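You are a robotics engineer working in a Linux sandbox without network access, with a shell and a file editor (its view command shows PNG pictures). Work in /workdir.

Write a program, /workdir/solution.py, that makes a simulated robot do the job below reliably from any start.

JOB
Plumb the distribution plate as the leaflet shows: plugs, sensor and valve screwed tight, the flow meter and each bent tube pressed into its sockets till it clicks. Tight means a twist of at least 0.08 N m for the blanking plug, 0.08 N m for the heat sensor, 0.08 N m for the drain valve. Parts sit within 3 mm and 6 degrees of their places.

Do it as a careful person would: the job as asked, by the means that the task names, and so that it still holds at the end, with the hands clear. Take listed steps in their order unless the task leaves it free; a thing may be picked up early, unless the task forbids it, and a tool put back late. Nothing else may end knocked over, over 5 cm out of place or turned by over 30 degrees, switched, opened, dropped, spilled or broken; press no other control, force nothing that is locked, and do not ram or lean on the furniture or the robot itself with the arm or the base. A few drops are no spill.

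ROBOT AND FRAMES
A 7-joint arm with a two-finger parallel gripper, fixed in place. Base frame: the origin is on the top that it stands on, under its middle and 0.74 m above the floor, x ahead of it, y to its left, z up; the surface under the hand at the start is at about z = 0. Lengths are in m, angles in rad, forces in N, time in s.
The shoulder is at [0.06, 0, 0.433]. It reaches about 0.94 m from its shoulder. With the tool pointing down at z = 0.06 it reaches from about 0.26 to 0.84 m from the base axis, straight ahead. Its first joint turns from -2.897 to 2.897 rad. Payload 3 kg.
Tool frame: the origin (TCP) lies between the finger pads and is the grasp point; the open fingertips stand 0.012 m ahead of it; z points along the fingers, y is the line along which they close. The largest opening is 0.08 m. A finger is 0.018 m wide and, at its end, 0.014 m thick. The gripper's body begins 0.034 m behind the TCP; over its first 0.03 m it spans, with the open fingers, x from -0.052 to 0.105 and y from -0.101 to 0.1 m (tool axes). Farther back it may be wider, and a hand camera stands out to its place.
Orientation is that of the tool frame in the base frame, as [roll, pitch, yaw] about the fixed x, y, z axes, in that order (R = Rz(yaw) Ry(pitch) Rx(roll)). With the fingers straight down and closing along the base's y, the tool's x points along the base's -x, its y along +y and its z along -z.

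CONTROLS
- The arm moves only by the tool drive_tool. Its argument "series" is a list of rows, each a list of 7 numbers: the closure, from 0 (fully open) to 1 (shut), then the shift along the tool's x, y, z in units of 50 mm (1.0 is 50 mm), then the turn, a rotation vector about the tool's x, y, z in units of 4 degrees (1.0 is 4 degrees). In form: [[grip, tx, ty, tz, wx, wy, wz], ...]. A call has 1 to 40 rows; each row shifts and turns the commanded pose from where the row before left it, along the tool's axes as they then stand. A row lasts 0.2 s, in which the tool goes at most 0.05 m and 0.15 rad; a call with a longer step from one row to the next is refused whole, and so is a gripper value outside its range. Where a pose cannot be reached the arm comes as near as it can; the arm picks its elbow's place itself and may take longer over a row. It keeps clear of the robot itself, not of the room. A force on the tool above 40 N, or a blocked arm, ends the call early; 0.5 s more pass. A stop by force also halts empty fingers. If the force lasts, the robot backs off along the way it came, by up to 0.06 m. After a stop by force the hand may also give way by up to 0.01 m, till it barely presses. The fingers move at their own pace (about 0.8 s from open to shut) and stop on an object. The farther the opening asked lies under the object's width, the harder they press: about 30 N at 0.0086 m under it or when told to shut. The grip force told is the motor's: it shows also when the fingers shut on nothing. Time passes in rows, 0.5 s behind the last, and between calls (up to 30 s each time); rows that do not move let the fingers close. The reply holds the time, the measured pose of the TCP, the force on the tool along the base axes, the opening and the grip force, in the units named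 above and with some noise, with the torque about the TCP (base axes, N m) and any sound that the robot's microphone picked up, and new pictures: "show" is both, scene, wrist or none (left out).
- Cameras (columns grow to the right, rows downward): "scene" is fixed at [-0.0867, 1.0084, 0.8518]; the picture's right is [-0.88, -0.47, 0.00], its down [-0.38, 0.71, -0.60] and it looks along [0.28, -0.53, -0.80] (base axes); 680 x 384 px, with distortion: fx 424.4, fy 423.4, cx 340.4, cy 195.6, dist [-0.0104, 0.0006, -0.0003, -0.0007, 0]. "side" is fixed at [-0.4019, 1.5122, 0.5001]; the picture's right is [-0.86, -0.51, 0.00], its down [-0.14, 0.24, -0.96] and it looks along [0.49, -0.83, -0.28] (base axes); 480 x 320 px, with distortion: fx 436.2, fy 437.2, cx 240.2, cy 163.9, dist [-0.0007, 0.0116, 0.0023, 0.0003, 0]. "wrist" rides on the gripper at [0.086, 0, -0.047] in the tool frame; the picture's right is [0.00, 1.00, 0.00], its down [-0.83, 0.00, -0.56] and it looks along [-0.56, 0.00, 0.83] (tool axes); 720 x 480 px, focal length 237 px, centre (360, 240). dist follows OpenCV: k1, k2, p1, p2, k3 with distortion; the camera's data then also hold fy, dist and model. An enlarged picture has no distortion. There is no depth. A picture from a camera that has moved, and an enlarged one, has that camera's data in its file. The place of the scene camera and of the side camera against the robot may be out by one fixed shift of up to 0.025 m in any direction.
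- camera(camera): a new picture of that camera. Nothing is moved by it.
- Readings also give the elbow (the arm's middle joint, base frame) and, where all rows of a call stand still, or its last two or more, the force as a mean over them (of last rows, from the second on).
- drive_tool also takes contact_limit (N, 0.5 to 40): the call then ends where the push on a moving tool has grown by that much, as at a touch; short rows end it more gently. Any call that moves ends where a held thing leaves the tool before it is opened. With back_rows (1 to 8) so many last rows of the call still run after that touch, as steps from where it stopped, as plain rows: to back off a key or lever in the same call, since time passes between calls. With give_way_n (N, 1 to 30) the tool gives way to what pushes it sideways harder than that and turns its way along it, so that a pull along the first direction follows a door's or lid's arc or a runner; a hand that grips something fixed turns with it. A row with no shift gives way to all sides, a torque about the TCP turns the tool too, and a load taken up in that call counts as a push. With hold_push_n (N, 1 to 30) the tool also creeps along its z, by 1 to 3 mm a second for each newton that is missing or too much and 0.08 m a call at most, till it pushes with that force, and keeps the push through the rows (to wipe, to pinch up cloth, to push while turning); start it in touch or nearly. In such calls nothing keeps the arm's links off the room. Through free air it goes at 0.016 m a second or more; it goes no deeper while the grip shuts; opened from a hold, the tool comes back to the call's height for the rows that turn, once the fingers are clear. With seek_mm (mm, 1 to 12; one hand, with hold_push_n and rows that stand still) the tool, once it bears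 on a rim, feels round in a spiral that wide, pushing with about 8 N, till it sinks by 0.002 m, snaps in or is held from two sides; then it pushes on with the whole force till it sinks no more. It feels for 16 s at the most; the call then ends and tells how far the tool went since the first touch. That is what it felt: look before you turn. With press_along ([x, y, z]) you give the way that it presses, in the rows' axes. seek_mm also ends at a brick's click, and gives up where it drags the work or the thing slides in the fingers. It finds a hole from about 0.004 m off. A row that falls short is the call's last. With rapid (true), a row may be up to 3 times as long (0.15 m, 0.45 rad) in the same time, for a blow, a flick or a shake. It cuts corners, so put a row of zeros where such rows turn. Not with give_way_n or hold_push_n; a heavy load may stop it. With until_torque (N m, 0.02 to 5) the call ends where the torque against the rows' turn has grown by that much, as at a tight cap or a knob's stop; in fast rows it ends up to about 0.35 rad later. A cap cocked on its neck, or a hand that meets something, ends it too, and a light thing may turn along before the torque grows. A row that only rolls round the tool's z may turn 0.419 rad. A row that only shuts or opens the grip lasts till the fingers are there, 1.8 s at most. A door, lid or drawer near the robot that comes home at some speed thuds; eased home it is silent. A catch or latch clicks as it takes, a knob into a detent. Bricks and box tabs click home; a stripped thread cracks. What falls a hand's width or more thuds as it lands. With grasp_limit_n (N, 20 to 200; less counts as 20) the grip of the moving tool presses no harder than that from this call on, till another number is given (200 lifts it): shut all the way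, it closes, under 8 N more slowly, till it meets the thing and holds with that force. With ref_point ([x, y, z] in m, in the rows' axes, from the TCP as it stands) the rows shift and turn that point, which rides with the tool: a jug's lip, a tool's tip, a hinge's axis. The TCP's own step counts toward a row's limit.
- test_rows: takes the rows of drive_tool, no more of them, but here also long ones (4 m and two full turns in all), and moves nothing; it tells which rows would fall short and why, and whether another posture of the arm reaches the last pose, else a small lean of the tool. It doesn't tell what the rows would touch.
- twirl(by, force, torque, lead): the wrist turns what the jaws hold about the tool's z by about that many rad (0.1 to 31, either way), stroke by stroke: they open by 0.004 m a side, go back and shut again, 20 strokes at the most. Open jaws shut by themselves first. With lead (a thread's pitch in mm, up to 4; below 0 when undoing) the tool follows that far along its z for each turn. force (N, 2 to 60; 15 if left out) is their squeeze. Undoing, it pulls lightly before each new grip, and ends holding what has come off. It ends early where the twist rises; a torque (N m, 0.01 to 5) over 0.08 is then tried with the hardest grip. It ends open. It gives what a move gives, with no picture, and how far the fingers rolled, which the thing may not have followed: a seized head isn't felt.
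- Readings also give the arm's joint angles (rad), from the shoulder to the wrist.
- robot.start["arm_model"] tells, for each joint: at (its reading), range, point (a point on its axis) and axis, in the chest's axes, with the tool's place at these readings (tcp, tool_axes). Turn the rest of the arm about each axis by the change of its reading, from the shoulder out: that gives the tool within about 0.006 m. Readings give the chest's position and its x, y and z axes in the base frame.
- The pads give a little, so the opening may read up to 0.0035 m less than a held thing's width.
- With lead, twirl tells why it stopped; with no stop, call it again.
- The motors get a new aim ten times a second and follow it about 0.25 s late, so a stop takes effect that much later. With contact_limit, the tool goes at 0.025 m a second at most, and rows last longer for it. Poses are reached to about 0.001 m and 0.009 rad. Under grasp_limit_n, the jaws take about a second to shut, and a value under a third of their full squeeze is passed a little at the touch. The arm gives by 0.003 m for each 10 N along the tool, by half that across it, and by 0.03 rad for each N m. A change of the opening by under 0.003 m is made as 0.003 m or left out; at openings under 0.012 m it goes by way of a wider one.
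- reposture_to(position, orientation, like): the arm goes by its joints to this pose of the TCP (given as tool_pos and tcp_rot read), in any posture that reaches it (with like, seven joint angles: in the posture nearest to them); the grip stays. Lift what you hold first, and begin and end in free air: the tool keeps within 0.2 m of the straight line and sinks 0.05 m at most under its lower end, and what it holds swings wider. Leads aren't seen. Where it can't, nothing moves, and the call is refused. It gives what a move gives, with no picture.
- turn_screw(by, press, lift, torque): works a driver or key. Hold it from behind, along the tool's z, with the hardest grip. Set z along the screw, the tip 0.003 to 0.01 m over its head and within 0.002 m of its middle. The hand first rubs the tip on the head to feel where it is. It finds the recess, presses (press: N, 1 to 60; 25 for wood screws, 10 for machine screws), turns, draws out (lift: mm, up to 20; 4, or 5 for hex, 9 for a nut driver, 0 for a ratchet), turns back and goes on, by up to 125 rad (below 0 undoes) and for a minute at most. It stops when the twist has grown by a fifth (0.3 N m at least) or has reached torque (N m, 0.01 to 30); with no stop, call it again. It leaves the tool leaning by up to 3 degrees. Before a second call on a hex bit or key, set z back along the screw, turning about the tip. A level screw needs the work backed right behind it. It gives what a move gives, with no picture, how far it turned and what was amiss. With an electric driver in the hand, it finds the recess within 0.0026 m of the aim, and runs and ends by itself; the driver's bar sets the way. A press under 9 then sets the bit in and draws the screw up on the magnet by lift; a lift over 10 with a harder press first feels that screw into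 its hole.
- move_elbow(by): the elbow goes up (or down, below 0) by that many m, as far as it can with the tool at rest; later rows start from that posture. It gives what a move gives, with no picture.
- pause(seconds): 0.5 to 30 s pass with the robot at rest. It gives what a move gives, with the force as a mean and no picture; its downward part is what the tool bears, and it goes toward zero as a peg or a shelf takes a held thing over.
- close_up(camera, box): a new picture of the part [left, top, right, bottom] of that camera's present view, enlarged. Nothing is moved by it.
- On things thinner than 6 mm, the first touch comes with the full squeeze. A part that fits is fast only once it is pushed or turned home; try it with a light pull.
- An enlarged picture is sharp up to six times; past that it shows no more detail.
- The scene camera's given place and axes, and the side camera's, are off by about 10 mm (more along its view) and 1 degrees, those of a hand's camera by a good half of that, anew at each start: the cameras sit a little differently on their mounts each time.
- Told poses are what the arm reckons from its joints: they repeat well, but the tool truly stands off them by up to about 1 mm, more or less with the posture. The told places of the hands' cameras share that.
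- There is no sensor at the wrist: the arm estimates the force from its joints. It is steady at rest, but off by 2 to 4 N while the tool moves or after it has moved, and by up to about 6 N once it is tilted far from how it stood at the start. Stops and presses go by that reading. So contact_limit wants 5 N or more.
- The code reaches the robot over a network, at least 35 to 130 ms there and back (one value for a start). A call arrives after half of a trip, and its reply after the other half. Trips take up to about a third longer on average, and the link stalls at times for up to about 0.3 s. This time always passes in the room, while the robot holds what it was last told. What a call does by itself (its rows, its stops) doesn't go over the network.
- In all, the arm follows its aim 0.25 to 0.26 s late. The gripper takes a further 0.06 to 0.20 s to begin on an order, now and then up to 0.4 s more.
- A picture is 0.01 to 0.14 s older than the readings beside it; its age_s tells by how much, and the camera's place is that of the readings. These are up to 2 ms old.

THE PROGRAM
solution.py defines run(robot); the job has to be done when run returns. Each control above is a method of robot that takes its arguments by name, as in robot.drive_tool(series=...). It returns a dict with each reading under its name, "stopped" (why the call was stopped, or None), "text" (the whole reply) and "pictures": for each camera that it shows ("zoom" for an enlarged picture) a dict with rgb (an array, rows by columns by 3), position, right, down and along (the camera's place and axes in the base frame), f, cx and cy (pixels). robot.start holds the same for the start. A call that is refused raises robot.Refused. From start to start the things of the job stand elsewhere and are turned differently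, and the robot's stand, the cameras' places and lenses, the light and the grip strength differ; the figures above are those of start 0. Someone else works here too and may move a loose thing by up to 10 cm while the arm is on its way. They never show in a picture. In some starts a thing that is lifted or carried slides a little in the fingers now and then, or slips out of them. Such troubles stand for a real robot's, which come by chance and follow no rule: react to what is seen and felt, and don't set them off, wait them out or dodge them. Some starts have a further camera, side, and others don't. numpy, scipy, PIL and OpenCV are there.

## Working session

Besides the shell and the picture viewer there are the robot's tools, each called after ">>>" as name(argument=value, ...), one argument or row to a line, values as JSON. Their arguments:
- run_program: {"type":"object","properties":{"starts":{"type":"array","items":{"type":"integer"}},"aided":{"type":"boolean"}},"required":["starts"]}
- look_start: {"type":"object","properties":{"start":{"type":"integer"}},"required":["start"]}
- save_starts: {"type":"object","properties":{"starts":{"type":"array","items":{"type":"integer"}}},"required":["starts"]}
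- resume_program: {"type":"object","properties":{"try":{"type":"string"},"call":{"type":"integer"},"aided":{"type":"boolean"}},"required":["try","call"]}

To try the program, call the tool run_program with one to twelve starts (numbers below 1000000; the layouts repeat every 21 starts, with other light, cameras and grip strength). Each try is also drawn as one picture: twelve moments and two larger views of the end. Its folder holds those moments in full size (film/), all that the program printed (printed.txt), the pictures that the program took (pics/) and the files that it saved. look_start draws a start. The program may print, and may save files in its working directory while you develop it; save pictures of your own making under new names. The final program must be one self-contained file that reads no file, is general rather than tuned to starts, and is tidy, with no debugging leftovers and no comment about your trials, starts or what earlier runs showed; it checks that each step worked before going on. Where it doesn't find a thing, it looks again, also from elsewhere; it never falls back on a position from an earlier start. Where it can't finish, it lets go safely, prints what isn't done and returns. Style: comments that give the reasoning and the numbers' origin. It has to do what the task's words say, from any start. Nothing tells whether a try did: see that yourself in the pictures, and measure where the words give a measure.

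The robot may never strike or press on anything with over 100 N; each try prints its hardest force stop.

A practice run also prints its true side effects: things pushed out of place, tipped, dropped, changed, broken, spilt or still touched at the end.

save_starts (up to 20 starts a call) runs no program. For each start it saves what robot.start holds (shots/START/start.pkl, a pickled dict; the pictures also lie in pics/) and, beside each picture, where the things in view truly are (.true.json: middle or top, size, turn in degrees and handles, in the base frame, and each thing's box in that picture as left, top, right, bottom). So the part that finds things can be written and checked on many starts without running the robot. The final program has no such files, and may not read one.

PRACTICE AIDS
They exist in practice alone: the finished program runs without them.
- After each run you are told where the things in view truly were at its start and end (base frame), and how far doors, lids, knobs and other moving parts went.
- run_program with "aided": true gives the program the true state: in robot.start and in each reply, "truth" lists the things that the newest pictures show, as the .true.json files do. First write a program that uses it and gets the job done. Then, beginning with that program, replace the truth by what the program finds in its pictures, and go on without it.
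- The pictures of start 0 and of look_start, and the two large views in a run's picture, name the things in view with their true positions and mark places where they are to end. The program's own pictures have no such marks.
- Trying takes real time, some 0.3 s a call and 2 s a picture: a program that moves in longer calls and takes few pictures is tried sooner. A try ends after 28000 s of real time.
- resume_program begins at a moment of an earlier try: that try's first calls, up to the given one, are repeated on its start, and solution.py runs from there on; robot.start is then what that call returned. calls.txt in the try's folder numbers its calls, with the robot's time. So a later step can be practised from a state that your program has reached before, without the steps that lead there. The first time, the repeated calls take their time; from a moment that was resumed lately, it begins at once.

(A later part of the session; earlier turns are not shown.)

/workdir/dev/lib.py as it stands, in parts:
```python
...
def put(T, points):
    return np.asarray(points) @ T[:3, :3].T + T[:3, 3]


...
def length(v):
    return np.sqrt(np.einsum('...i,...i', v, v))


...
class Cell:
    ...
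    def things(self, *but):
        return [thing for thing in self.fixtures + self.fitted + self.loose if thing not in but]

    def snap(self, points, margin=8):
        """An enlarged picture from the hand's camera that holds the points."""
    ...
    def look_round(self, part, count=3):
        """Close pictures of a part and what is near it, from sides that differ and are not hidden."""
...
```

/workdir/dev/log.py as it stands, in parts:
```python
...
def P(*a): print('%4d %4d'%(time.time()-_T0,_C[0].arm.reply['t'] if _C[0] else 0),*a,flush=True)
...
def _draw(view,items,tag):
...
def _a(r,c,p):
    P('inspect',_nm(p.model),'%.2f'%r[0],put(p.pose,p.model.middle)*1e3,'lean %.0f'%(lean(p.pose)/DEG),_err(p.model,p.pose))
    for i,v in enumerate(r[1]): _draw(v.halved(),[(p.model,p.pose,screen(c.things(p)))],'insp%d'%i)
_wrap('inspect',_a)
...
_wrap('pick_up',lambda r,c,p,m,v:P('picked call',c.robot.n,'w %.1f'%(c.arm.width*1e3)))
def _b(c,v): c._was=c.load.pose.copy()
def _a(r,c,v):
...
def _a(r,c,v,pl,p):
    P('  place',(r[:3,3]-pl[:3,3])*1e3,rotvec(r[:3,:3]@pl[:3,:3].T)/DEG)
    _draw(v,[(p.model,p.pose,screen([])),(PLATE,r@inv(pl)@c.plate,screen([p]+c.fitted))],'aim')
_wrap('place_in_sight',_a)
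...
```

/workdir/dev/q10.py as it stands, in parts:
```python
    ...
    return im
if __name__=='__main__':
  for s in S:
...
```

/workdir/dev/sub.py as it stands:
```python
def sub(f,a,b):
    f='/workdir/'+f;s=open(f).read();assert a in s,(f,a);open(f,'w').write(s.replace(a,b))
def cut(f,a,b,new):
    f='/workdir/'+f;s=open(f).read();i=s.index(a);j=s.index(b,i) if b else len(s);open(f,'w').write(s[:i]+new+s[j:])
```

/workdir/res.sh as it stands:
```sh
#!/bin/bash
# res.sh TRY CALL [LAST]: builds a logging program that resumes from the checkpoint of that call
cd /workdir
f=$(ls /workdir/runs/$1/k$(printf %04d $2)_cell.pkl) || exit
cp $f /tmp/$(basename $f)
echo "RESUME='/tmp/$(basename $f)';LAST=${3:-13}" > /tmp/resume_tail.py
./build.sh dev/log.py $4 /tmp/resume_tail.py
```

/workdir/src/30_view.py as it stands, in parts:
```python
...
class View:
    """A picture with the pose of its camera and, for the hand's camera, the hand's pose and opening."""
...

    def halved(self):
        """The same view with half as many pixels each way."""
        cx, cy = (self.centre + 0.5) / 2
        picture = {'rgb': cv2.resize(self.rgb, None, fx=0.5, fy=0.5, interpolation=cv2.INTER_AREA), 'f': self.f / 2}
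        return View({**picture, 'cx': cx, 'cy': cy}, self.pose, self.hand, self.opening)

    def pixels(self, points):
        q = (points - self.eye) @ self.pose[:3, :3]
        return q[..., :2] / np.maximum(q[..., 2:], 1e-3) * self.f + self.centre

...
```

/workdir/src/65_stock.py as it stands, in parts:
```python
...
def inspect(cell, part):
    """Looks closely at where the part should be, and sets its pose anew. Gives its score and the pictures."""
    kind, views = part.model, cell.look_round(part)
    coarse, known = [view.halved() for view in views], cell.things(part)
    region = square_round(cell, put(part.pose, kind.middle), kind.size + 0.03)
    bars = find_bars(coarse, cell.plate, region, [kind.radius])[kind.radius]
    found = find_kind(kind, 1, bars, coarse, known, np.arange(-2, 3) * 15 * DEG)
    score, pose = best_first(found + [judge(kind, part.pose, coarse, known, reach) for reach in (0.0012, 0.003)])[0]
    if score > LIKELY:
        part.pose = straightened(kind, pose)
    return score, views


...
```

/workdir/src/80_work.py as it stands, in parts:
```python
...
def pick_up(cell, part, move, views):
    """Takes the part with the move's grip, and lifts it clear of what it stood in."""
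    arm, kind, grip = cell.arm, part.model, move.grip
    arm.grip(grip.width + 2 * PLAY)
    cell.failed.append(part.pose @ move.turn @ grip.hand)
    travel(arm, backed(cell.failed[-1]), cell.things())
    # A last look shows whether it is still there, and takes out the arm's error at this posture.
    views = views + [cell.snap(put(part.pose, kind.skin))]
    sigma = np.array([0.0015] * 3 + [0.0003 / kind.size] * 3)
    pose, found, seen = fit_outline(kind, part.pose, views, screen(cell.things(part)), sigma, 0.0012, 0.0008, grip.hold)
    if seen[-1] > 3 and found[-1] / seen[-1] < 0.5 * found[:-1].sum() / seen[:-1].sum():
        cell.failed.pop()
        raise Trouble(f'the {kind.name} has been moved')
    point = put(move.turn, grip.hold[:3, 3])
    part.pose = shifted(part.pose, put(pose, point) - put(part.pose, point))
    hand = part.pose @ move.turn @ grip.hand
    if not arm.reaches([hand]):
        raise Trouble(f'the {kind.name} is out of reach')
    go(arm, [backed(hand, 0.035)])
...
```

```bash
cd /workdir; head -24 runs/025_start41/printed.txt; ls runs/025_start41 | head -30; ls runs/025_start41/pics | sed -n '15,40p'
```

```text
 115   38 stock ['green', 'red', 'orange', 'blue', 'gold', 'meter', 'white', 'silver', 'sensor', 'valve', 'plug', 'plug', 'plug'] doubt []
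 136   78 inspect plug 0.75 [370.2   31.25   7.85] lean 0 err [-0.8  0.2 -0.1] tilt 0.0/0
 137   78 plan plug 0.45 t0/0 hold [ 0.  0. 12.] True
 150   96 picked call 52 w 17.5
 155  100   inhand 0.43 shift [ 0.74  0.11 -0.63] rot [ 0.    0.03 -0.  ] err [-0.6 -0.2 -0.6] tilt 0.3/1
 155  100   place [-0.15 -0.43  0.14] [-0.    0.01  0.02]
 157  104   steer 0.37 [ 0.17 -0.31  0.51 -0.94  0.06  0.99] [ 1.8  1.6 -1.2]
 158  104   inhand 0.35 shift [ 0.7   0.18 -0.77] rot [-0.   -0.04 -0.01] err [-0.1  0.   0.4] tilt 0.1/0
 158  104   place [-0.31 -0.49  0.26] [-0.02  0.01 -0.01]
 161  107   steer 0.59 [ 0.56  0.22 -0.25 -0.94  0.06  2.99] [ 1.9  1.  -0.9]
 164  111   steer 0.56 [ 0.56  0.02 -0.45 -0.94  0.06  2.99] [ 0.3  0.1 -2. ]
 168  115   steer 0.31 [ 0.36 -0.28 -0.25  2.35  8.5   0.99] [ 0.9  0.3 -2.1]
 170  118   in [ 0.46 -0.08  4.35  2.34  8.5   2.99] [-1.8 -0.3  6.1]
 362  304   place [-0.32 -0.36  0.1 ] [-0.01  0.   -0.01]
 362  304 SEAT plug 0.1 0.43 err [ 0.   0.8 -0.9] tilt 0.0/0 call 111
 374  314 inspect plug 0.70 [249.75 190.29   7.85] lean 0 err [-0.3  0.3 -0.1] tilt 0.0/0
 375  314 plan plug 0.63 t0/0 hold [ 0.  0. 12.] True
Trying again: the blanking plug has been moved.
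 397  336 inspect plug 0.73 [249.8  190.02   7.85] lean 0 err [-0.2  0.  -0.1] tilt 0.0/0
 397  336 plan plug 0.63 t0/0 hold [ 0.  0. 12.] True
Trying again: the blanking plug has been moved.
 424  362 inspect plug 0.73 [249.91 189.97   7.85] lean 0 err [-0.1 -0.  -0.1] tilt 0.0/0
 425  362 plan plug 0.63 t0/0 hold [ 0.  0. 12.] True
Trying again: the blanking plug has been moved.
calls.txt
film
film.png
k0035_cell.pkl
k0055_hand.pkl
k0058_hand.pkl
k0111_cell.pkl
k0124_cell.pkl
k0137_cell.pkl
k0150_cell.pkl
k0163_cell.pkl
k0176_cell.pkl
k0189_cell.pkl
k0202_cell.pkl
k0215_cell.pkl
k0228_cell.pkl
k0241_cell.pkl
k0254_cell.pkl
k0267_cell.pkl
k0280_cell.pkl
o0041_insp0.jpg
o0041_insp1.jpg
o0041_insp2.jpg
o0055_aim.jpg
o0058_aim.jpg
o0111_aim.jpg
o0118_insp0.jpg
o0118_insp1.jpg
o0118_insp2.jpg
o0131_insp0.jpg
010_zoom.json
010_zoom.png
012_zoom.json
012_zoom.png
015_zoom.json
015_zoom.png
017_zoom.json
017_zoom.png
019_zoom.json
019_zoom.png
022_zoom.json
022_zoom.png
024_zoom.json
024_zoom.png
026_zoom.json
026_zoom.png
029_zoom.json
029_zoom.png
031_zoom.json
031_zoom.png
034_zoom.json
034_zoom.png
036_zoom.json
036_zoom.png
038_zoom.json
038_zoom.png
```

```bash
cd /workdir; cat > mont.py <<'E'
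import sys,cv2,numpy as np
def mont(files,cols,w,out='/workdir/pics/m.png'):
    ims=[]
    for f in files:
        im=cv2.imread(f);im=cv2.resize(im,(w,w*2//3),interpolation=cv2.INTER_AREA if im.shape[1]>w else cv2.INTER_CUBIC);cv2.putText(im,f.split('/')[-1][:-4],(3,14),0,.45,(0,255,255),1);ims.append(im)
    while len(ims)%cols: ims.append(ims[0]*0)
    cv2.imwrite(out,np.vstack([np.hstack(ims[i:i+cols]) for i in range(0,len(ims),cols)]))
if __name__=='__main__': mont(sys.argv[3:],int(sys.argv[1]),int(sys.argv[2]))
E
R=runs/025_start41; ls $R/pics/*png | sed -n '18,32p' | xargs -n1 basename | tr '\n' ' '; python3 mont.py 3 480 $R/pics/044_zoom.png $R/pics/12[0-4]_zoom.png $R/o0118_insp0.jpg $R/o0055_aim.jpg $R/o0058_aim.jpg $R/o0111_aim.jpg
```

```text
034_zoom.png 036_zoom.png 038_zoom.png 041_zoom.png 044_zoom.png 047_zoom.png 049_zoom.png 055_zoom.png 067_zoom.png 070_zoom.png 140_zoom.png 143_zoom.png 145_zoom.png 147_zoom.png 153_zoom.png [ WARN:0@0.024] global loadsave.cpp:275 findDecoder imread_('runs/025_start41/pics/12[0-4]_zoom.png'): can't open/read file: check file path/integrity
Traceback (most recent call last):
  File "/workdir/mont.py", line 8, in <module>
    if __name__=='__main__': mont(sys.argv[3:],int(sys.argv[1]),int(sys.argv[2]))
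                             ~~~~^^^^^^^^^^^^^^^^^^^^^^^^^^^^^^^^^^^^^^^^^^^^^^^^
  File "/workdir/mont.py", line 5, in mont
    im=cv2.imread(f);im=cv2.resize(im,(w,w*2//3),interpolation=cv2.INTER_AREA if im.shape[1]>w else cv2.INTER_CUBIC);cv2.putText(im,f.split('/')[-1][:-4],(3,14),0,.45,(0,255,255),1);ims.append(im)
                                                                                 ^^^^^^^^
AttributeError: 'NoneType' object has no attribute 'shape'
```

```bash
cd /workdir; R=runs/025_start41; sed -n '50,62p;108,120p' $R/calls.txt | tr '\n' ';'; python3 mont.py 3 480 $R/pics/{049,143,145,147,153}_zoom.png $R/o0118_insp0.jpg $R/o0055_aim.jpg $R/o0058_aim.jpg $R/o0111_aim.jpg
```

```text
50 92.5 s drive_tool;51 93.5 s drive_tool;52 96.3 s drive_tool;53 96.8 s test_rows;54 100.8 s drive_tool;55 100.9 s close_up;56 102.6 s drive_tool;57 104.0 s drive_tool;58 104.1 s close_up;59 105.5 s drive_tool;60 106.7 s drive_tool;61 107.8 s drive_tool;62 109.0 s drive_tool;108 300.2 s drive_tool;109 303.4 s drive_tool;110 304.4 s drive_tool;111 304.5 s close_up;112 306.0 s drive_tool;113 308.3 s reposture_to;114 308.4 s close_up;115 310.2 s reposture_to;116 310.3 s close_up;117 314.7 s reposture_to;118 314.8 s close_up;119 317.4 s drive_tool;120 320.5 s reposture_to;
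```

View /workdir/pics/m.png

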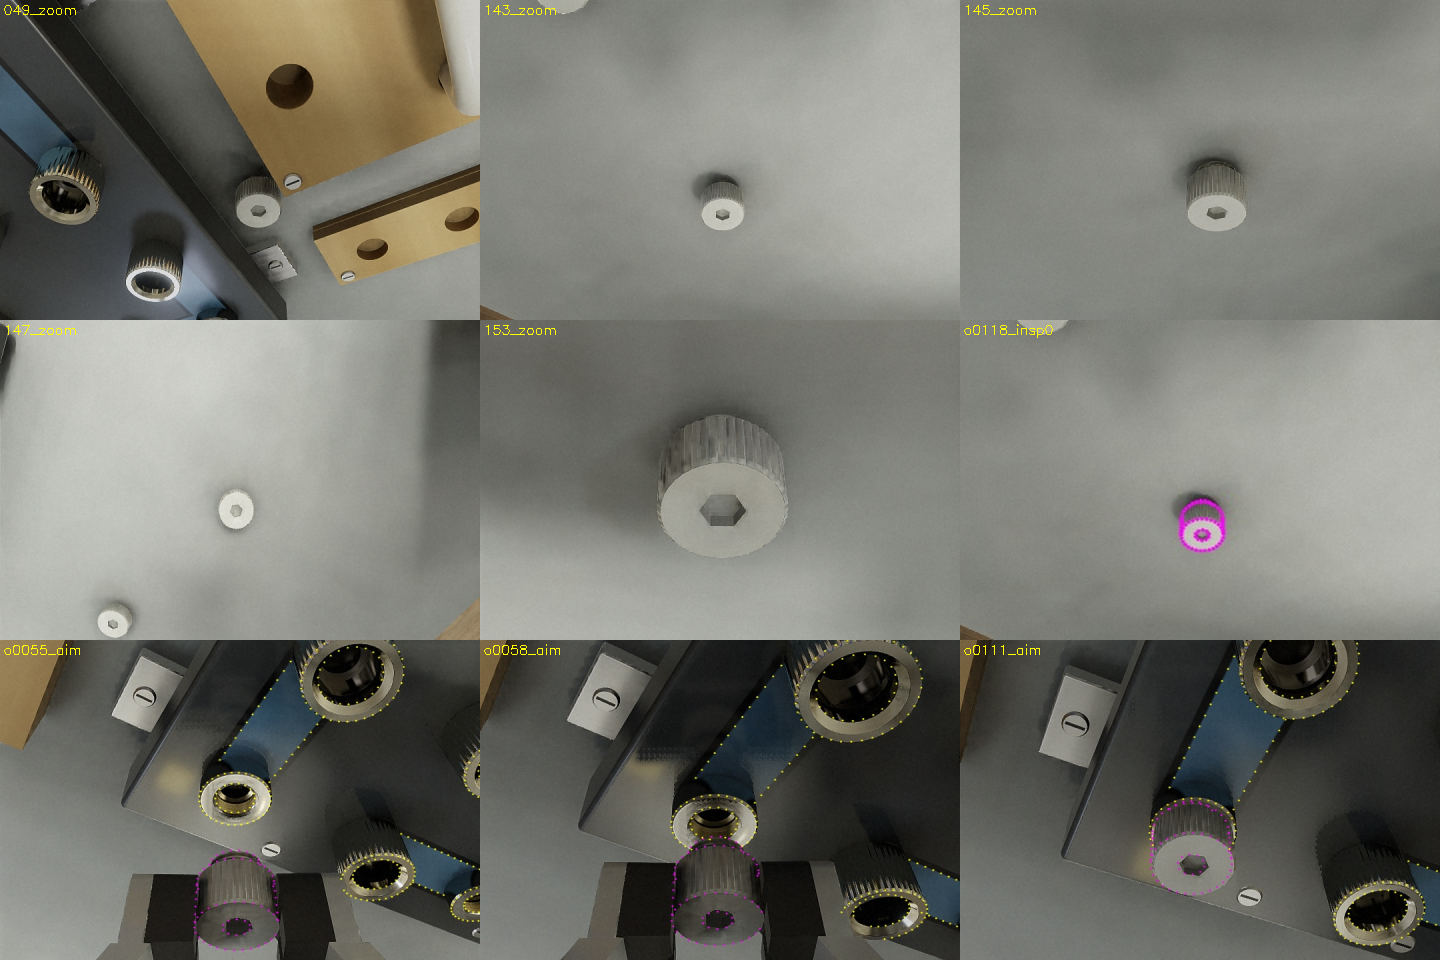

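```bash
cd /workdir/dev; cat > /tmp/ed.py <<'E'
import sys;sys.path.insert(0,'/workdir/dev')
from sub import *
cut('src/30_view.py','    def halved(self):','    def pixels','''    def reduced(self, by):
        """The same view with fewer pixels."""
        size = 12 * max(1, round(self.size[0] / max(by, 1) / 12)) * self.size // self.size[0]
        by = self.size[0] / size[0]
        cx, cy = (self.centre + 0.5) / by
        picture = {'rgb': cv2.resize(self.rgb, size.tolist(), interpolation=cv2.INTER_AREA), 'f': self.f / by}
        return View({**picture, 'cx': cx, 'cy': cy}, self.pose, self.hand, self.opening)

    def grained(self, point, grain):
        """The same view with pixels no finer than grain at the point, since edge scores depend on their size."""
        return self.reduced(grain * self.f / length(point - self.eye))

''')
sub('src/65_stock.py',"""    kind, views = part.model, cell.look_round(part)
    coarse, known = [view.halved() for view in views], cell.things(part)
""","""    kind, known = part.model, cell.things(part)
    views = [view.reduced(2) for view in cell.look_round(part)]
""")
sub('src/65_stock.py',"coarse","views")
sub('src/80_work.py',"""    views = views + [cell.snap(put(part.pose, kind.skin))]
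""","""    views = views + [cell.snap(put(part.pose, kind.skin), 40).grained(put(part.pose, kind.middle), 0.0005)]
""")
sub('src/80_work.py',"found[-1] / seen[-1] < 0.5 * found[:-1].sum() / seen[:-1].sum():","found[-1] / seen[-1] < 0.4 * found[:-1].sum() / seen[:-1].sum():")
sub('dev/log.py',"_draw(v.halved(),","_draw(v,")
sub('dev/log.py',"def _b(c,v):","""_fo=fit_outline
def fit_outline(*a,**k):
    r=_fo(*a,**k)
    if sys._getframe(1).f_code.co_name=='pick_up': P('  hover',r[1]/(r[2]+1e-9),r[2],(r[0][:3,3]-a[1][:3,3])*1e3);_draw(a[2][-1],[(a[0],r[0],a[3])],'hover')
    return r
import sys
def _b(c,v):""")
E
python3 /tmp/ed.py; cd ..; ./res.sh 025_start41 111
```

```text
(no output)
```

>>> resume_program(
  try="025_start41",
  call=111,
  aided=true,
)

```text
start 41: the program ran to its end; ended at 1969 s after 832 calls; force stops 0; side effects: none; picture: runs/026_start41/film.png
truly, at the start (base frame, m): blanking plug middle [0.338, 0.239, 0.008], turned 9.0 degrees; blanking plug middle [0.25, 0.19, 0.008], turned 178.0 degrees; blanking plug middle [0.371, 0.031, 0.008], turned 66.0 degrees; heat sensor middle [0.278, -0.249, 0.014], turned -103.0 degrees; drain valve middle [0.478, -0.234, 0.019], turned 113.0 degrees; flow meter middle [0.633, 0.026, 0.021], turned 88.0 degrees; red bent tube middle [0.517, -0.208, 0.025], turned -50.0 degrees; white bent tube middle [0.354, -0.071, 0.03], turned -90.0 degrees; blue bent tube middle [0.665, 0.269, 0.029], turned -135.0 degrees; gold bent tube middle [0.694, 0.308, 0.041], turned -72.0 degrees; green bent tube middle [0.734, 0.336, 0.04], turned -63.0 degrees; orange bent tube middle [0.311, -0.136, 0.051], turned -135.0 degrees; silver bent tube middle [0.767, 0.369, 0.052], turned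 -11.0 degrees
truly, at the end (base frame, m): blanking plug middle [0.477, -0.011, 0.037], turned -114.0 degrees; blanking plug middle [0.442, 0.166, 0.037], turned 59.0 degrees; blanking plug middle [0.548, 0.272, 0.037], turned 178.0 degrees; heat sensor middle [0.477, 0.201, 0.043], turned 19.0 degrees; drain valve middle [0.371, 0.095, 0.048], turned -175.0 degrees; flow meter middle [0.53, 0.042, 0.049], turned 45.0 degrees; red bent tube middle [0.636, 0.148, 0.053], turned 45.0 degrees; white bent tube middle [0.548, 0.166, 0.054], turned 45.0 degrees; blue bent tube middle [0.442, 0.095, 0.053], turned 45.0 degrees; gold bent tube middle [0.46, 0.079, 0.065], turned 45.0 degrees; green bent tube middle [0.548, 0.168, 0.065], turned 45.0 degrees; orange bent tube middle [0.566, 0.218, 0.075], turned -135.0 degrees; silver bent tube middle [0.494, 0.078, 0.076], turned -135.0 degrees; leaflet middle [0.728, -0.085, 0.133], turned -135.0 degrees; mounting spring middle [0.843, 0.503, 0.013], turned -135.0 degrees; thumb nut middle [0.871, 0.475, 0.012], turned 45.0 degrees
.02  0.18 -0.3   7.89 -4.9  -0.37] [ 3.5  3.1 -1.8]
1950 1786   steer 0.68 [ 0.12 -0.22  0.5  -3.85  1.94 -2.39] [ 3.1  1.4 -3. ]
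1961 1798   in [ 0.22 -0.12  2.2  -3.85  1.94 -2.39] [-2.2  0.1  2.1]
1969 1807    SOUND ['heard: snap']
1970 1809   push True [-3.4  0.2  4.5] 0.1149
1975 1815   place [-0.14 -0.26  0.03] [0.08 0.03 0.04]
1975 1815 SEAT silver 0.2 0.85 err [ 1.2  0.3 -2.2] tilt 0.0/0 call 834
1988 1824 inspect orange 0.73 [ 305.26 -153.02   51.9 ] lean 0 err [ 0.6  2.  -0.4] tilt 0.0/0
1989 1824 plan orange 0.31 t0/0 hold [-56.   0.  63.] True
1996 1834   hover [0.82 0.82 0.88 0.84] [24.13 27.26 22.3  23.98] [-0.43 -0.   -1.03]
2003 1843 picked call 851 w 13.3
2012 1848   inhand 0.70 shift [ 0.53  0.2  -0.03] rot [ 0.37  0.11 -0.43] err [ 0.   2.2 -1.4] tilt 0.3/1
2013 1848   place [-0.48 -0.01 -0.1 ] [-0.    0.01  0.02]
2016 1851   steer 0.51 [-0.1  -0.25 -0.78 -0.44  4.96 -4.37] [0.2 0.8 0.3]
2017 1851   inhand 0.71 shift [0.4  0.26 0.12] rot [ 0.25  0.14 -0.67] err [ 0.   1.8 -2.1] tilt 0.5/1
2018 1851   place [-0.39 -0.43 -0.16] [0.01 0.   0.01]
2022 1855   steer 0.48 [-0.71 -0.1  -0.35  3.2  -4.5   1.83] [1.8 1.7 0.1]
2026 1859   steer 0.85 [ 0.19 -0.6   0.65  2.09 -6.16  1.82] [ 1.6 -2.7  0. ]
2030 1863   steer 0.96 [-0.01  0.4   0.25  3.19 -0.9  -3.16] [ 1.9  1.2 -0.4]
2046 1875   in [ 0.09  0.1   2.45  3.19 -0.9  -3.16] [-1.2 -0.7  0.2]
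2077 1891   push False [ 0.1  1.4 10.5] 0.0938
Trying again: the orange tube did not click.
2104 1907 inspect orange 0.76 [559.01 200.71  75.73] lean 0 err [-0.6  1.7 -1.6] tilt 0.1/0
2104 1907 plan orange 0.06 t0/0 hold [11. 22. 84.] True
2117 1920   hover [0.91 0.85 0.87 0.8 ] [21.26 26.23 23.62 23.02] [-0.02  0.03  0.25]
2128 1929 picked call 909 w 12.4
2131 1930   inhand 0.77 shift [-0.01  0.27  0.06] rot [-0.33 -0.39  0.03] err [-0.2  1.9 -1.2] tilt 0.4/0
2131 1930   place [-0.01 -0.09 -0.21] [-0.03  0.02  0.04]
2136 1934   steer 1.15 [-0.5  -0.47 -0.3   0.73  5.72 -2.17] [ 1.4  1.8 -0.6]
2137 1934   inhand 0.69 shift [ 0.03  0.41 -0.01] rot [-0.1 -0.4  0. ] err [ 0.   2.3 -1.2] tilt 0.6/1
2137 1934   place [-0.16  0.13 -0.16] [-0.03 -0.02  0.05]
2142 1938   steer 0.36 [ 0.09  0.04 -0.37 -0.86 -2.3  -1.91] [ 0.6  1.7 -0.5]
2154 1950   in [-0.31 -0.06  2.03 -0.86 -2.3  -1.91] [ 1.7 -0.6  0.1]
2168 1961    SOUND ['heard: snap']
2169 1963   push True [-1.1 -1.1  7.2] 0.115
2175 1969   place [ 0.1  -0.05 -0.16] [-0.04 -0.01  0.03]
2175 1969 SEAT orange -0.3 0.81 err [-0.2  1.8 -1.2] tilt 0.0/0 call 943
```

```bash
cd /workdir; grep -v "place \[" runs/026_start41/printed.txt | cut -c6-150 | sed -n '1,175p'
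```

```text
 314 inspect plug 0.70 [249.36 190.25   7.85] lean 0 err [-0.6  0.2 -0.1] tilt 0.0/0
 314 plan plug 0.63 t0/0 hold [ 0.  0. 12.] True
 322   hover [0.63 0.67 0.93 0.64] [15.09 14.77 14.09 15.29] [ 0.33 -0.1  -0.1 ]
 332 picked call 129 w 17.6
 341   inhand 0.36 shift [ 0.1   0.1  -0.12] rot [ 0.    0.02 -0.  ] err [-0.4  0.1 -0.5] tilt 0.3/0
 344   steer 0.50 [-0.08  0.52 -0.22 -1.51 -3.88 -2.41] [ 0.8  1.1 -2.6]
 344   inhand 0.31 shift [ 0.13  0.17 -0.16] rot [ 0.    0.02 -0.01] err [-0.3 -0.3 -0.3] tilt 0.2/0
 348   steer 0.37 [ 0.2  -0.28  0.44 -0.78 -1.14 -4.4 ] [1.4 2.6 0.2]
 353   in [-0.1   0.12  4.24  0.09 -0.64 -4.4 ] [-2.5 -3.  10. ]
 537 SEAT plug 0.1 0.47 err [ 0.1  0.6 -0.8] tilt 0.0/0 call 183
 547 inspect plug 0.70 [337.81 239.87   7.85] lean 0 err [-0.2  0.9 -0.1] tilt 0.0/0
 547 plan plug 0.27 t0/0 hold [ 0.  0. 12.] True
 553   hover [0.82 0.67 0.75 0.78] [14.33 14.82 15.04 15.05] [-0.18 -0.29 -0.31]
 562 picked call 201 w 17.3
 568   inhand 0.32 shift [-0.38  0.09  0.15] rot [-0.   -0.04 -0.  ] err [ 0.4  0.1 -0.1] tilt 0.2/0
 571   steer 0.17 [ 0.08 -0.19 -0.12  2.14  0.06 -6.01] [ 1.7  2.8 -0.1]
 571   inhand 0.29 shift [-0.47  0.16  0.09] rot [-0.   -0.08 -0.  ] err [ 0.4 -0.2 -0.2] tilt 0.1/0
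 575   steer 0.20 [0.04 0.17 0.84 1.09 3.93 3.98] [ 1.9  2.  -2. ]
 578   in [0.34 0.07 4.24 4.51 2.79 3.98] [-1.1 -2.8  4.8]
 755 SEAT plug 0.1 0.50 err [ 0.6  0.9 -0.7] tilt 0.0/0 call 252
 766 inspect valve 0.63 [ 478.54 -233.52   18.85] lean 0 err [ 0.5  0.5 -0.2] tilt 0.1/0
 766 plan valve 0.35 t0/0 hold [ 0.  0. 23.] True
 772   hover [0.66 0.63 0.68 0.67] [20.37 21.98 21.88 21.43] [-0.34 -0.05 -0.33]
 782 picked call 270 w 19.4
 787   inhand 0.44 shift [-1.01  0.2   0.7 ] rot [0.   0.07 0.01] err [-0.   0.3 -0.2] tilt 0.5/1
 790   steer 0.88 [-0.91  0.32 -0.17  1.72 -4.31 -6.4 ] [ 1.3  1.7 -0.4]
 790   inhand 0.41 shift [-1.07  0.31  0.68] rot [0.   0.1  0.02] err [-0.3 -0.1 -0.2] tilt 0.3/0
 794   steer 0.45 [-0.25  0.39  0.38  1.72 -4.31 -6.4 ] [ 1.8  1.1 -1. ]
 798   steer 0.46 [ 0.45 -0.11  0.08 -4.77  2.18  2.59] [ 0.7  1.3 -1. ]
 801   steer 0.41 [-0.45  0.09 -0.02  3.15 -2.88  2.59] [ 1.8  1.3 -1.8]
 805   in [-0.35 -0.11  4.58  3.15 -2.88  2.59] [-2.3 -2.   4.6]
 982 SEAT valve -0.1 0.42 err [ 0.4  0.9 -0.7] tilt 0.0/0 call 327
 992 inspect sensor 0.68 [ 278.31 -248.2    14.  ] lean 0 err [ 0.3  0.8 -0. ] tilt 0.0/0
 992 plan sensor 0.22 t0/0 hold [ 0.  0. 12.] True
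1000   hover [0.91 0.58 0.65 0.71] [16.81 17.28 17.05 17.49] [-0.29  0.1  -0.04]
1009 picked call 345 w 16.6
1015   inhand 0.34 shift [ 0.18  0.16 -0.12] rot [-0.    0.24  0.02] err [-1.  -0.1 -0.6] tilt 0.5/0
1018   steer 0.78 [-0.29  0.55  0.73  7.2   3.65 -2.82] [ 1.7  2.5 -0.5]
1018   inhand 0.38 shift [ 0.19  0.29 -0.03] rot [-0.    0.5   0.03] err [-1.2  0.2 -0.4] tilt 0.5/1
1022   steer 0.69 [-0.74  0.16  0.38  2.21 -4.34  6.2 ] [ 0.1  0.9 -0.8]
1025   steer 0.21 [-0.24  0.16 -0.52 -4.99 -2.36  3.19] [ 0.3  0.3 -0.5]
1029   in [-0.44 -0.24  4.28 -4.99 -2.36  4.19] [-0.9 -0.3  4.1]
1207 SEAT sensor 0.2 0.43 err [ 0.4  1.  -0.6] tilt 0.0/0 call 399
1217 inspect meter 0.71 [632.43  26.84  20.7 ] lean 0 err [-0.6  0.8 -0.3] tilt 0.2/0
1217 plan meter 0.13 t0/0 hold [12.  0. 35.] True
1227   hover [0.72 0.84 0.7  0.77] [24.88 22.1  25.03 23.63] [ 0.    0.26 -0.12]
1236 picked call 418 w 27.4
1239   inhand 0.46 shift [-0.49  0.15 -0.24] rot [ 0.12 -0.04 -0.09] err [-0.4  0.5  0.2] tilt 0.3/0
1242   steer 0.93 [ 0.49 -0.36 -0.04 -5.1  -3.69  2.37] [ 1.9  0.4 -1.7]
1242   inhand 0.49 shift [-0.55  0.25 -0.3 ] rot [ 0.05 -0.1  -0.14] err [-0.4  0.4 -0.3] tilt 0.4/1
1246   steer 0.21 [ 0.06  0.26  0.89 -1.3   1.37  1.01] [ 1.4  1.6 -0.4]
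1258   in [ 0.06  0.26  2.09 -1.3   1.37  1.01] [0.3 1.1 1. ]
1267    SOUND ['heard: snap']
1270   push True [-0.6  0.7  6.2] 0.067
1276 SEAT meter -0.3 0.58 err [0.6 1.  0.1] tilt 0.0/0 call 451
1285 inspect blue 0.71 [664.22 268.48  26.99] lean 2 err [-0.8 -0.5 -2.2] tilt 2.4/0
1285 plan blue 0.25 t5/7 hold [-0.  0. 40.] True
1296   hover [0.94 0.9  0.93 0.9 ] [11.94 20.46 10.3  10.28] [ 0.05  0.18 -0.09]
1305 picked call 469 w 12.4
1312   inhand 0.62 shift [0.23 0.19 0.03] rot [-1.42  0.3   0.02] err [-1.  -0.2 -1.6] tilt 1.3/1
1315   steer 0.72 [ 0.22  0.24  0.43  8.18 -0.51 -1.6 ] [ 2.4  0.8 -0.1]
1315   inhand 0.66 shift [0.34 0.27 0.01] rot [-1.26  0.49 -0.  ] err [-0.2 -0.2 -1.1] tilt 0.6/1
1319   steer 0.35 [-0.12 -0.24 -0.1  -1.08  1.32 -0.16] [-0.3  1.9  0.4]
1331   in [-0.22  0.06  2.9  -1.08  1.32 -0.16] [ 1.2 -0.3 -0.5]
1337    SOUND ['heard: snap']
1339   push True [ 5.7 -1.1  4.7] 0.0714
1345 SEAT blue -0.3 0.79 err [ 0.1  0.9 -1.2] tilt 0.0/0 call 499
1356 inspect white 0.61 [354.01 -71.01  27.75] lean 0 err [ 0.  -0.  -2.4] tilt 0.0/0
1356 plan white 0.46 t14/14 hold [10.  0. 40.] True
1364   hover [0.72 0.8  0.94 0.82] [13.72 12.04  9.51  9.98] [ 0.13  0.17 -0.11]
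1374 picked call 517 w 12.8
1379   inhand 0.33 shift [0.64 0.14 0.48] rot [-0.37  0.22 -0.09] err [-1.2 -3.1 -2. ] tilt 0.5/2
1382   steer 0.51 [ 0.26 -0.44  0.43  2.67 -2.73 -0.38] [ 1.2  0.6 -2. ]
1382   inhand 0.58 shift [2.08 0.21 1.22] rot [-1.64 -0.42 -0.1 ] err [-1.1 -0.4 -1.6] tilt 1.6/2
1386   steer 0.32 [ 0.04 -0.21  0.66 -2.21 -0.99  0.53] [ 2.7  3.2 -1.3]
1394   inhand 0.64 shift [2.44 0.23 1.44] rot [-1.83 -0.61 -0.09] err [-1.2 -0.9 -1.5] tilt 0.3/0
1398   steer 0.67 [ 0.84  0.16 -0.3  -0.14  5.4  -1.29] [ 2.2  2.5 -0.6]
1401   steer 0.45 [-0.06 -0.34  1.   -1.15  1.4  -2.25] [3.4 1.8 0.4]
1405   steer 1.06 [ 0.94  0.26 -0.2  -0.15 -0.6  -2.23] [1.7 1.  0.5]
1414   inhand 0.66 shift [2.51 0.25 1.51] rot [-1.76 -0.67 -0.07] err [-1.3 -0.2 -1.2] tilt 0.1/0
1418   steer 0.17 [ 0.16  0.04 -0.04  0.6   0.45 -0.69] [ 1.9  2.9 -1.6]
g again: the white tube does not go into its holes.
1429   inhand 0.44 shift [2.56 0.3  1.27] rot [-1.66 -0.67 -0.06] err [-0.7 -0.5 -1.6] tilt 0.6/0
1430    STOP 564 drive_tool stopped in row 6: the force on the tool changed by as much as was asked; the commanded pose now lies on the ro [356.2
1432    STOP 565 drive_tool stopped in row 2: the force on the tool changed by as much as was asked; the commanded pose now lies on the ro [356.2
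1438 set down, call 568
1452 inspect white 0.64 [357.   344.71  23.52] lean 0 err [-0.  -0.3 -2.6] tilt 0.0/0
1452 plan white 0.09 t0/0 hold [-0.  0. 40.] True
1460   hover [0.95 0.68 0.76 0.74] [ 8.75 13.78 22.83 11.69] [-0.07 -0.17 -0.49]
1469 picked call 587 w 12.4
1473   inhand 0.64 shift [0.2  0.14 0.58] rot [ 0.1   0.07 -0.04] err [ 0.1  0.7 -2.7] tilt 0.1/0
1476   steer 0.50 [-0.32  0.05 -0.16  0.39  1.04 -3.71] [ 2.7 -0.1 -0.3]
1476   inhand 0.73 shift [0.09 0.25 0.91] rot [-0.05  0.25 -0.06] err [-0.7 -0.5 -2.4] tilt 0.2/0
1480   steer 0.34 [-0.16 -0.49 -0.27  9.26  1.71  2.52] [ 1.5  1.  -0.4]
1492   in [ 0.04 -0.39  2.13  9.26  1.72  4.52] [ 1.  -0.5  1.2]
1501    SOUND ['heard: snap']
1503   push True [-1.2  0.7  6. ] 0.0705
1509 SEAT white 0.4 0.80 err [ 0.1  0.7 -2.3] tilt 0.0/0 call 620
1522 inspect red 0.70 [ 516.79 -207.88   23.53] lean 0 err [-0.2  0.1 -1.6] tilt 0.0/0
1522 plan red 0.83 t0/0 hold [25.  0. 23.] True
1529   hover [0.82 0.86 0.84 0.86] [10.89 20.22 12.66 12.84] [ 0.14  0.08 -0.26]
1531    STOP 636 drive_tool stopped in row 12: the force on the tool changed by as much as was asked; the commanded pose now lies on the r [ 498.
1535    STOP 638 drive_tool stopped in row 3: the force on the tool changed by as much as was asked; the commanded pose now lies on the ro [ 497.
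1536    STOP 639 drive_tool stopped in row 3: the force on the tool changed by as much as was asked; the commanded pose now lies on the ro [ 497.
1541 picked call 641 w 13.0
1546   inhand 0.35 shift [-0.05  0.13  0.03] rot [-0.51  0.03 -0.  ] err [-0.4  1.4  3. ] tilt 0.3/2
1550   steer 0.44 [-0.55 -0.01  0.39  2.73 -2.87 -5.24] [ 2.6  1.2 -0.7]
1550   inhand 0.36 shift [ 0.02  0.2  -0.05] rot [-0.34  0.12 -0.01] err [-0.5  1.   3.7] tilt 0.1/2
1554   steer 0.24 [-0.1   0.01  0.51  2.43 -1.86  2.76] [1.9 0.9 1. ]
1569   in [0.3  0.21 4.21 7.07 0.87 0.78] [-6.  -1.3 13.1]
1570    SOUND ['heard: snap']
1573   push True [-0.4  1.3  6.7] 0.0644
1578 SEAT red -0.1 0.78 err [ 0.5  1.1 -1.3] tilt 0.0/0 call 670
1591 inspect green 0.77 [731.17 337.79  37.64] lean 0 err [-2.8  1.8 -2.5] tilt 0.0/0
1591 plan green 0.20 t0/0 hold [30. -0. 62.] True
1601   hover [0.9  0.87 0.91 0.89] [14.27 26.32 21.96 11.43] [0.6  0.46 0.03]
1610 picked call 688 w 12.4
1616   inhand 0.74 shift [-0.25  0.18 -0.12] rot [ 0.23 -0.36 -0.01] err [-0.4 -1.7 -2.7] tilt 0.4/0
1619   steer 0.45 [-0.19  0.35  0.03 -6.07 -0.7   2.95] [ 2.1  2.5 -1.7]
1619   inhand 0.77 shift [-0.22  0.29 -0.17] rot [ 0.45 -0.39 -0.02] err [-0.7 -1.1 -2.9] tilt 0.4/1
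1623   steer 0.52 [ 0.19  0.02  0.57 -1.38  3.65 -4.8 ] [ 0.6  0.7 -0.5]
1627   steer 0.97 [ 0.09  0.12 -0.23 -6.32 -3.94 -4.73] [ 3.   1.8 -0.6]
1630   steer 0.54 [-0.21 -0.38 -0.03  3.98 -1.26  4.22] [ 0.6  1.3 -1.6]
1642   in [ 0.19 -0.28  2.57  3.98 -1.26  4.22] [ 3.  -0.8  1.7]
1652    SOUND ['heard: snap']
1654   push True [ 0.9 -0.3  8.3] 0.0927
1660 SEAT green -0.4 0.83 err [ 0.1 -1.3 -2.3] tilt 0.0/0 call 727
1670 inspect gold 0.69 [692.03 309.48  37.24] lean 0 err [-2.   1.5 -3.9] tilt 0.1/0
1670 plan gold 0.10 t0/0 hold [ 0. -0. 62.] True
1678   hover [0.76 0.83 0.81 0.77] [12.32 23.26 22.8  10.17] [0.3  0.2  0.17]
1688 picked call 744 w 12.8
1694   inhand 0.77 shift [-0.48  0.18 -0.15] rot [ 2.28  0.65 -0.07] err [-0.7 -0.7 -2.2] tilt 2.6/2
1697   steer 0.79 [ 0.67  0.37 -0.47 -2.58 -0.19  1.5 ] [ 2.3  0.9 -0.9]
1697   inhand 0.78 shift [-0.57  0.29 -0.19] rot [ 2.19  0.73 -0.09] err [-0.3 -0.7 -3.2] tilt 0.3/0
1701   steer 0.55 [ 0.06  0.06  0.19  2.51 -3.9   4.  ] [ 0.4  0.9 -2.7]
1705   steer 0.60 [-0.14 -0.04  0.19 -5.1   1.77 -4.95] [ 1.1  2.  -1.6]
1708   steer 0.44 [-0.14  0.16 -0.21  2.5  -3.91 -5.  ] [ 2.4  1.4 -2.2]
1719   in [-0.04 -0.24  2.79  2.5  -3.91 -5.  ] [-1.  -1.5  1.5]
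1727    SOUND ['heard: snap']
1730   push True [-2.3  1.3  3.2] 0.0935
1736 SEAT gold -0.1 0.89 err [-0.2 -0.7 -2.2] tilt 0.0/0 call 781
1746 inspect silver 0.59 [766.55 371.56  48.6 ] lean 0 err [-0.5  2.6 -3.6] tilt 0.1/0
1746 plan silver 0.21 t0/0 hold [40. -0. 84.] True
1753   hover [0.54 0.75 0.82 0.77] [18.98 30.79 13.62 12.16] [ 0.07 -0.17  0.22]
1763 picked call 796 w 12.8
1772   inhand 0.76 shift [ 0.16  0.17 -0.53] rot [ 0.4  -0.11 -0.03] err [ 1.1 -0.1 -2.2] tilt 0.4/0
1775   steer 0.68 [ 0.46 -0.02  0.65 -4.05  0.37 -2.8 ] [ 1.7  0.  -2.2]
1775   inhand 0.75 shift [ 0.25  0.24 -0.86] rot [ 0.36 -0.07 -0.06] err [ 1.7 -0.3 -1.6] tilt 0.3/0
1779   steer 0.66 [ 0.02  0.38  0.1  -0.72  1.54  6.61] [ 3.9  2.2 -2.1]
1783   steer 1.01 [ 0.02  0.18 -0.3   7.89 -4.9  -0.37] [ 3.5  3.1 -1.8]
1786   steer 0.68 [ 0.12 -0.22  0.5  -3.85  1.94 -2.39] [ 3.1  1.4 -3. ]
1798   in [ 0.22 -0.12  2.2  -3.85  1.94 -2.39] [-2.2  0.1  2.1]
1807    SOUND ['heard: snap']
1809   push True [-3.4  0.2  4.5] 0.1149
1815 SEAT silver 0.2 0.85 err [ 1.2  0.3 -2.2] tilt 0.0/0 call 834
1824 inspect orange 0.73 [ 305.26 -153.02   51.9 ] lean 0 err [ 0.6  2.  -0.4] tilt 0.0/0
1824 plan orange 0.31 t0/0 hold [-56.   0.  63.] True
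1834   hover [0.82 0.82 0.88 0.84] [24.13 27.26 22.3  23.98] [-0.43 -0.   -1.03]
1843 picked call 851 w 13.3
1848   inhand 0.70 shift [ 0.53  0.2  -0.03] rot [ 0.37  0.11 -0.43] err [ 0.   2.2 -1.4] tilt 0.3/1
1851   steer 0.51 [-0.1  -0.25 -0.78 -0.44  4.96 -4.37] [0.2 0.8 0.3]
1851   inhand 0.71 shift [0.4  0.26 0.12] rot [ 0.25  0.14 -0.67] err [ 0.   1.8 -2.1] tilt 0.5/1
1855   steer 0.48 [-0.71 -0.1  -0.35  3.2  -4.5   1.83] [1.8 1.7 0.1]
1859   steer 0.85 [ 0.19 -0.6   0.65  2.09 -6.16  1.82] [ 1.6 -2.7  0. ]
1863   steer 0.96 [-0.01  0.4   0.25  3.19 -0.9  -3.16] [ 1.9  1.2 -0.4]
1875   in [ 0.09  0.1   2.45  3.19 -0.9  -3.16] [-1.2 -0.7  0.2]
1891   push False [ 0.1  1.4 10.5] 0.0938
g again: the orange tube did not click.
1907 inspect orange 0.76 [559.01 200.71  75.73] lean 0 err [-0.6  1.7 -1.6] tilt 0.1/0
1907 plan orange 0.06 t0/0 hold [11. 22. 84.] True
1920   hover [0.91 0.85 0.87 0.8 ] [21.26 26.23 23.62 23.02] [-0.02  0.03  0.25]
1929 picked call 909 w 12.4
1930   inhand 0.77 shift [-0.01  0.27  0.06] rot [-0.33 -0.39  0.03] err [-0.2  1.9 -1.2] tilt 0.4/0
1934   steer 1.15 [-0.5  -0.47 -0.3   0.73  5.72 -2.17] [ 1.4  1.8 -0.6]
1934   inhand 0.69 shift [ 0.03  0.41 -0.01] rot [-0.1 -0.4  0. ] err [ 0.   2.3 -1.2] tilt 0.6/1
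```

View /workdir/runs/026_start41/film.png

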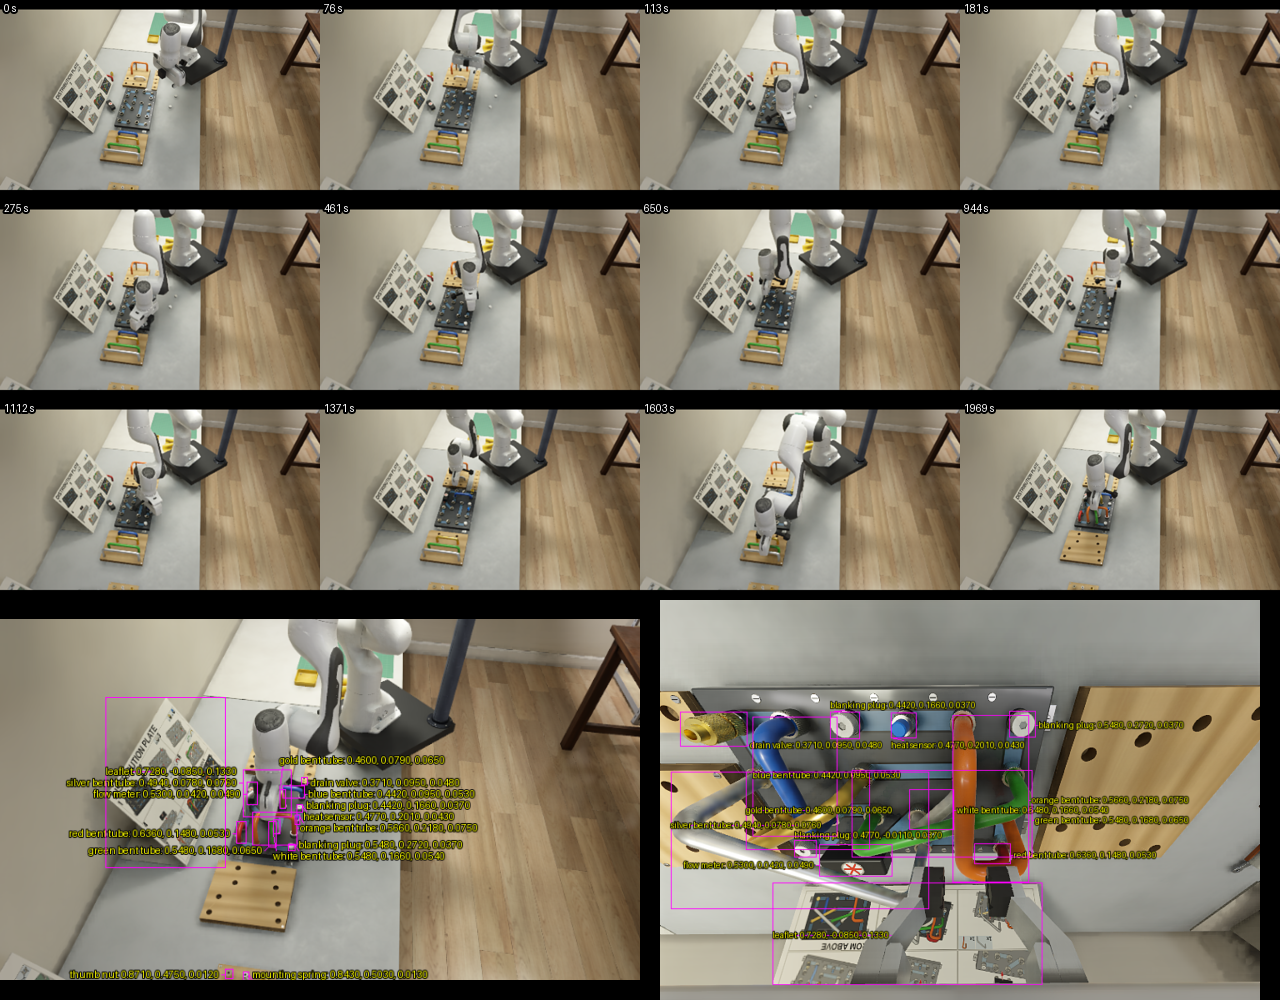

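```bash
cd /workdir; R=runs/026_start41; ls $R/o05[0-6]* $R/o06[2-5]* | xargs -n1 basename | tr '\n' ' '; python3 mont.py 3 520 $(ls $R/o05[0-5]*{hover,aim}* | head -4) $(ls $R/o06[2-5]*{insp1,hover,aim}* | grep -v 0620| head -5); grep "STOP 63" $R/printed.txt
```

```text
o0506_insp0.jpg o0506_insp1.jpg o0506_insp2.jpg o0511_hover.jpg o0520_aim.jpg o0523_aim.jpg o0533_aim.jpg o0550_aim.jpg o0620_aim.jpg o0628_insp0.jpg o0628_insp1.jpg o0628_insp2.jpg o0633_hover.jpg o0644_aim.jpg o0647_aim.jpg 1691 1531    STOP 636 drive_tool stopped in row 12: the force on the tool changed by as much as was asked; the commanded pose now lies on the r [ 498.  -184.3   39.2] [2.1, 2.5, 2.0]
1693 1535    STOP 638 drive_tool stopped in row 3: the force on the tool changed by as much as was asked; the commanded pose now lies on the ro [ 497.  -184.4   36.5] [0.2, 1.7, 2.7]
1694 1536    STOP 639 drive_tool stopped in row 3: the force on the tool changed by as much as was asked; the commanded pose now lies on the ro [ 497.5 -185.    36.7] [0.5, 2.7, 1.2]
```

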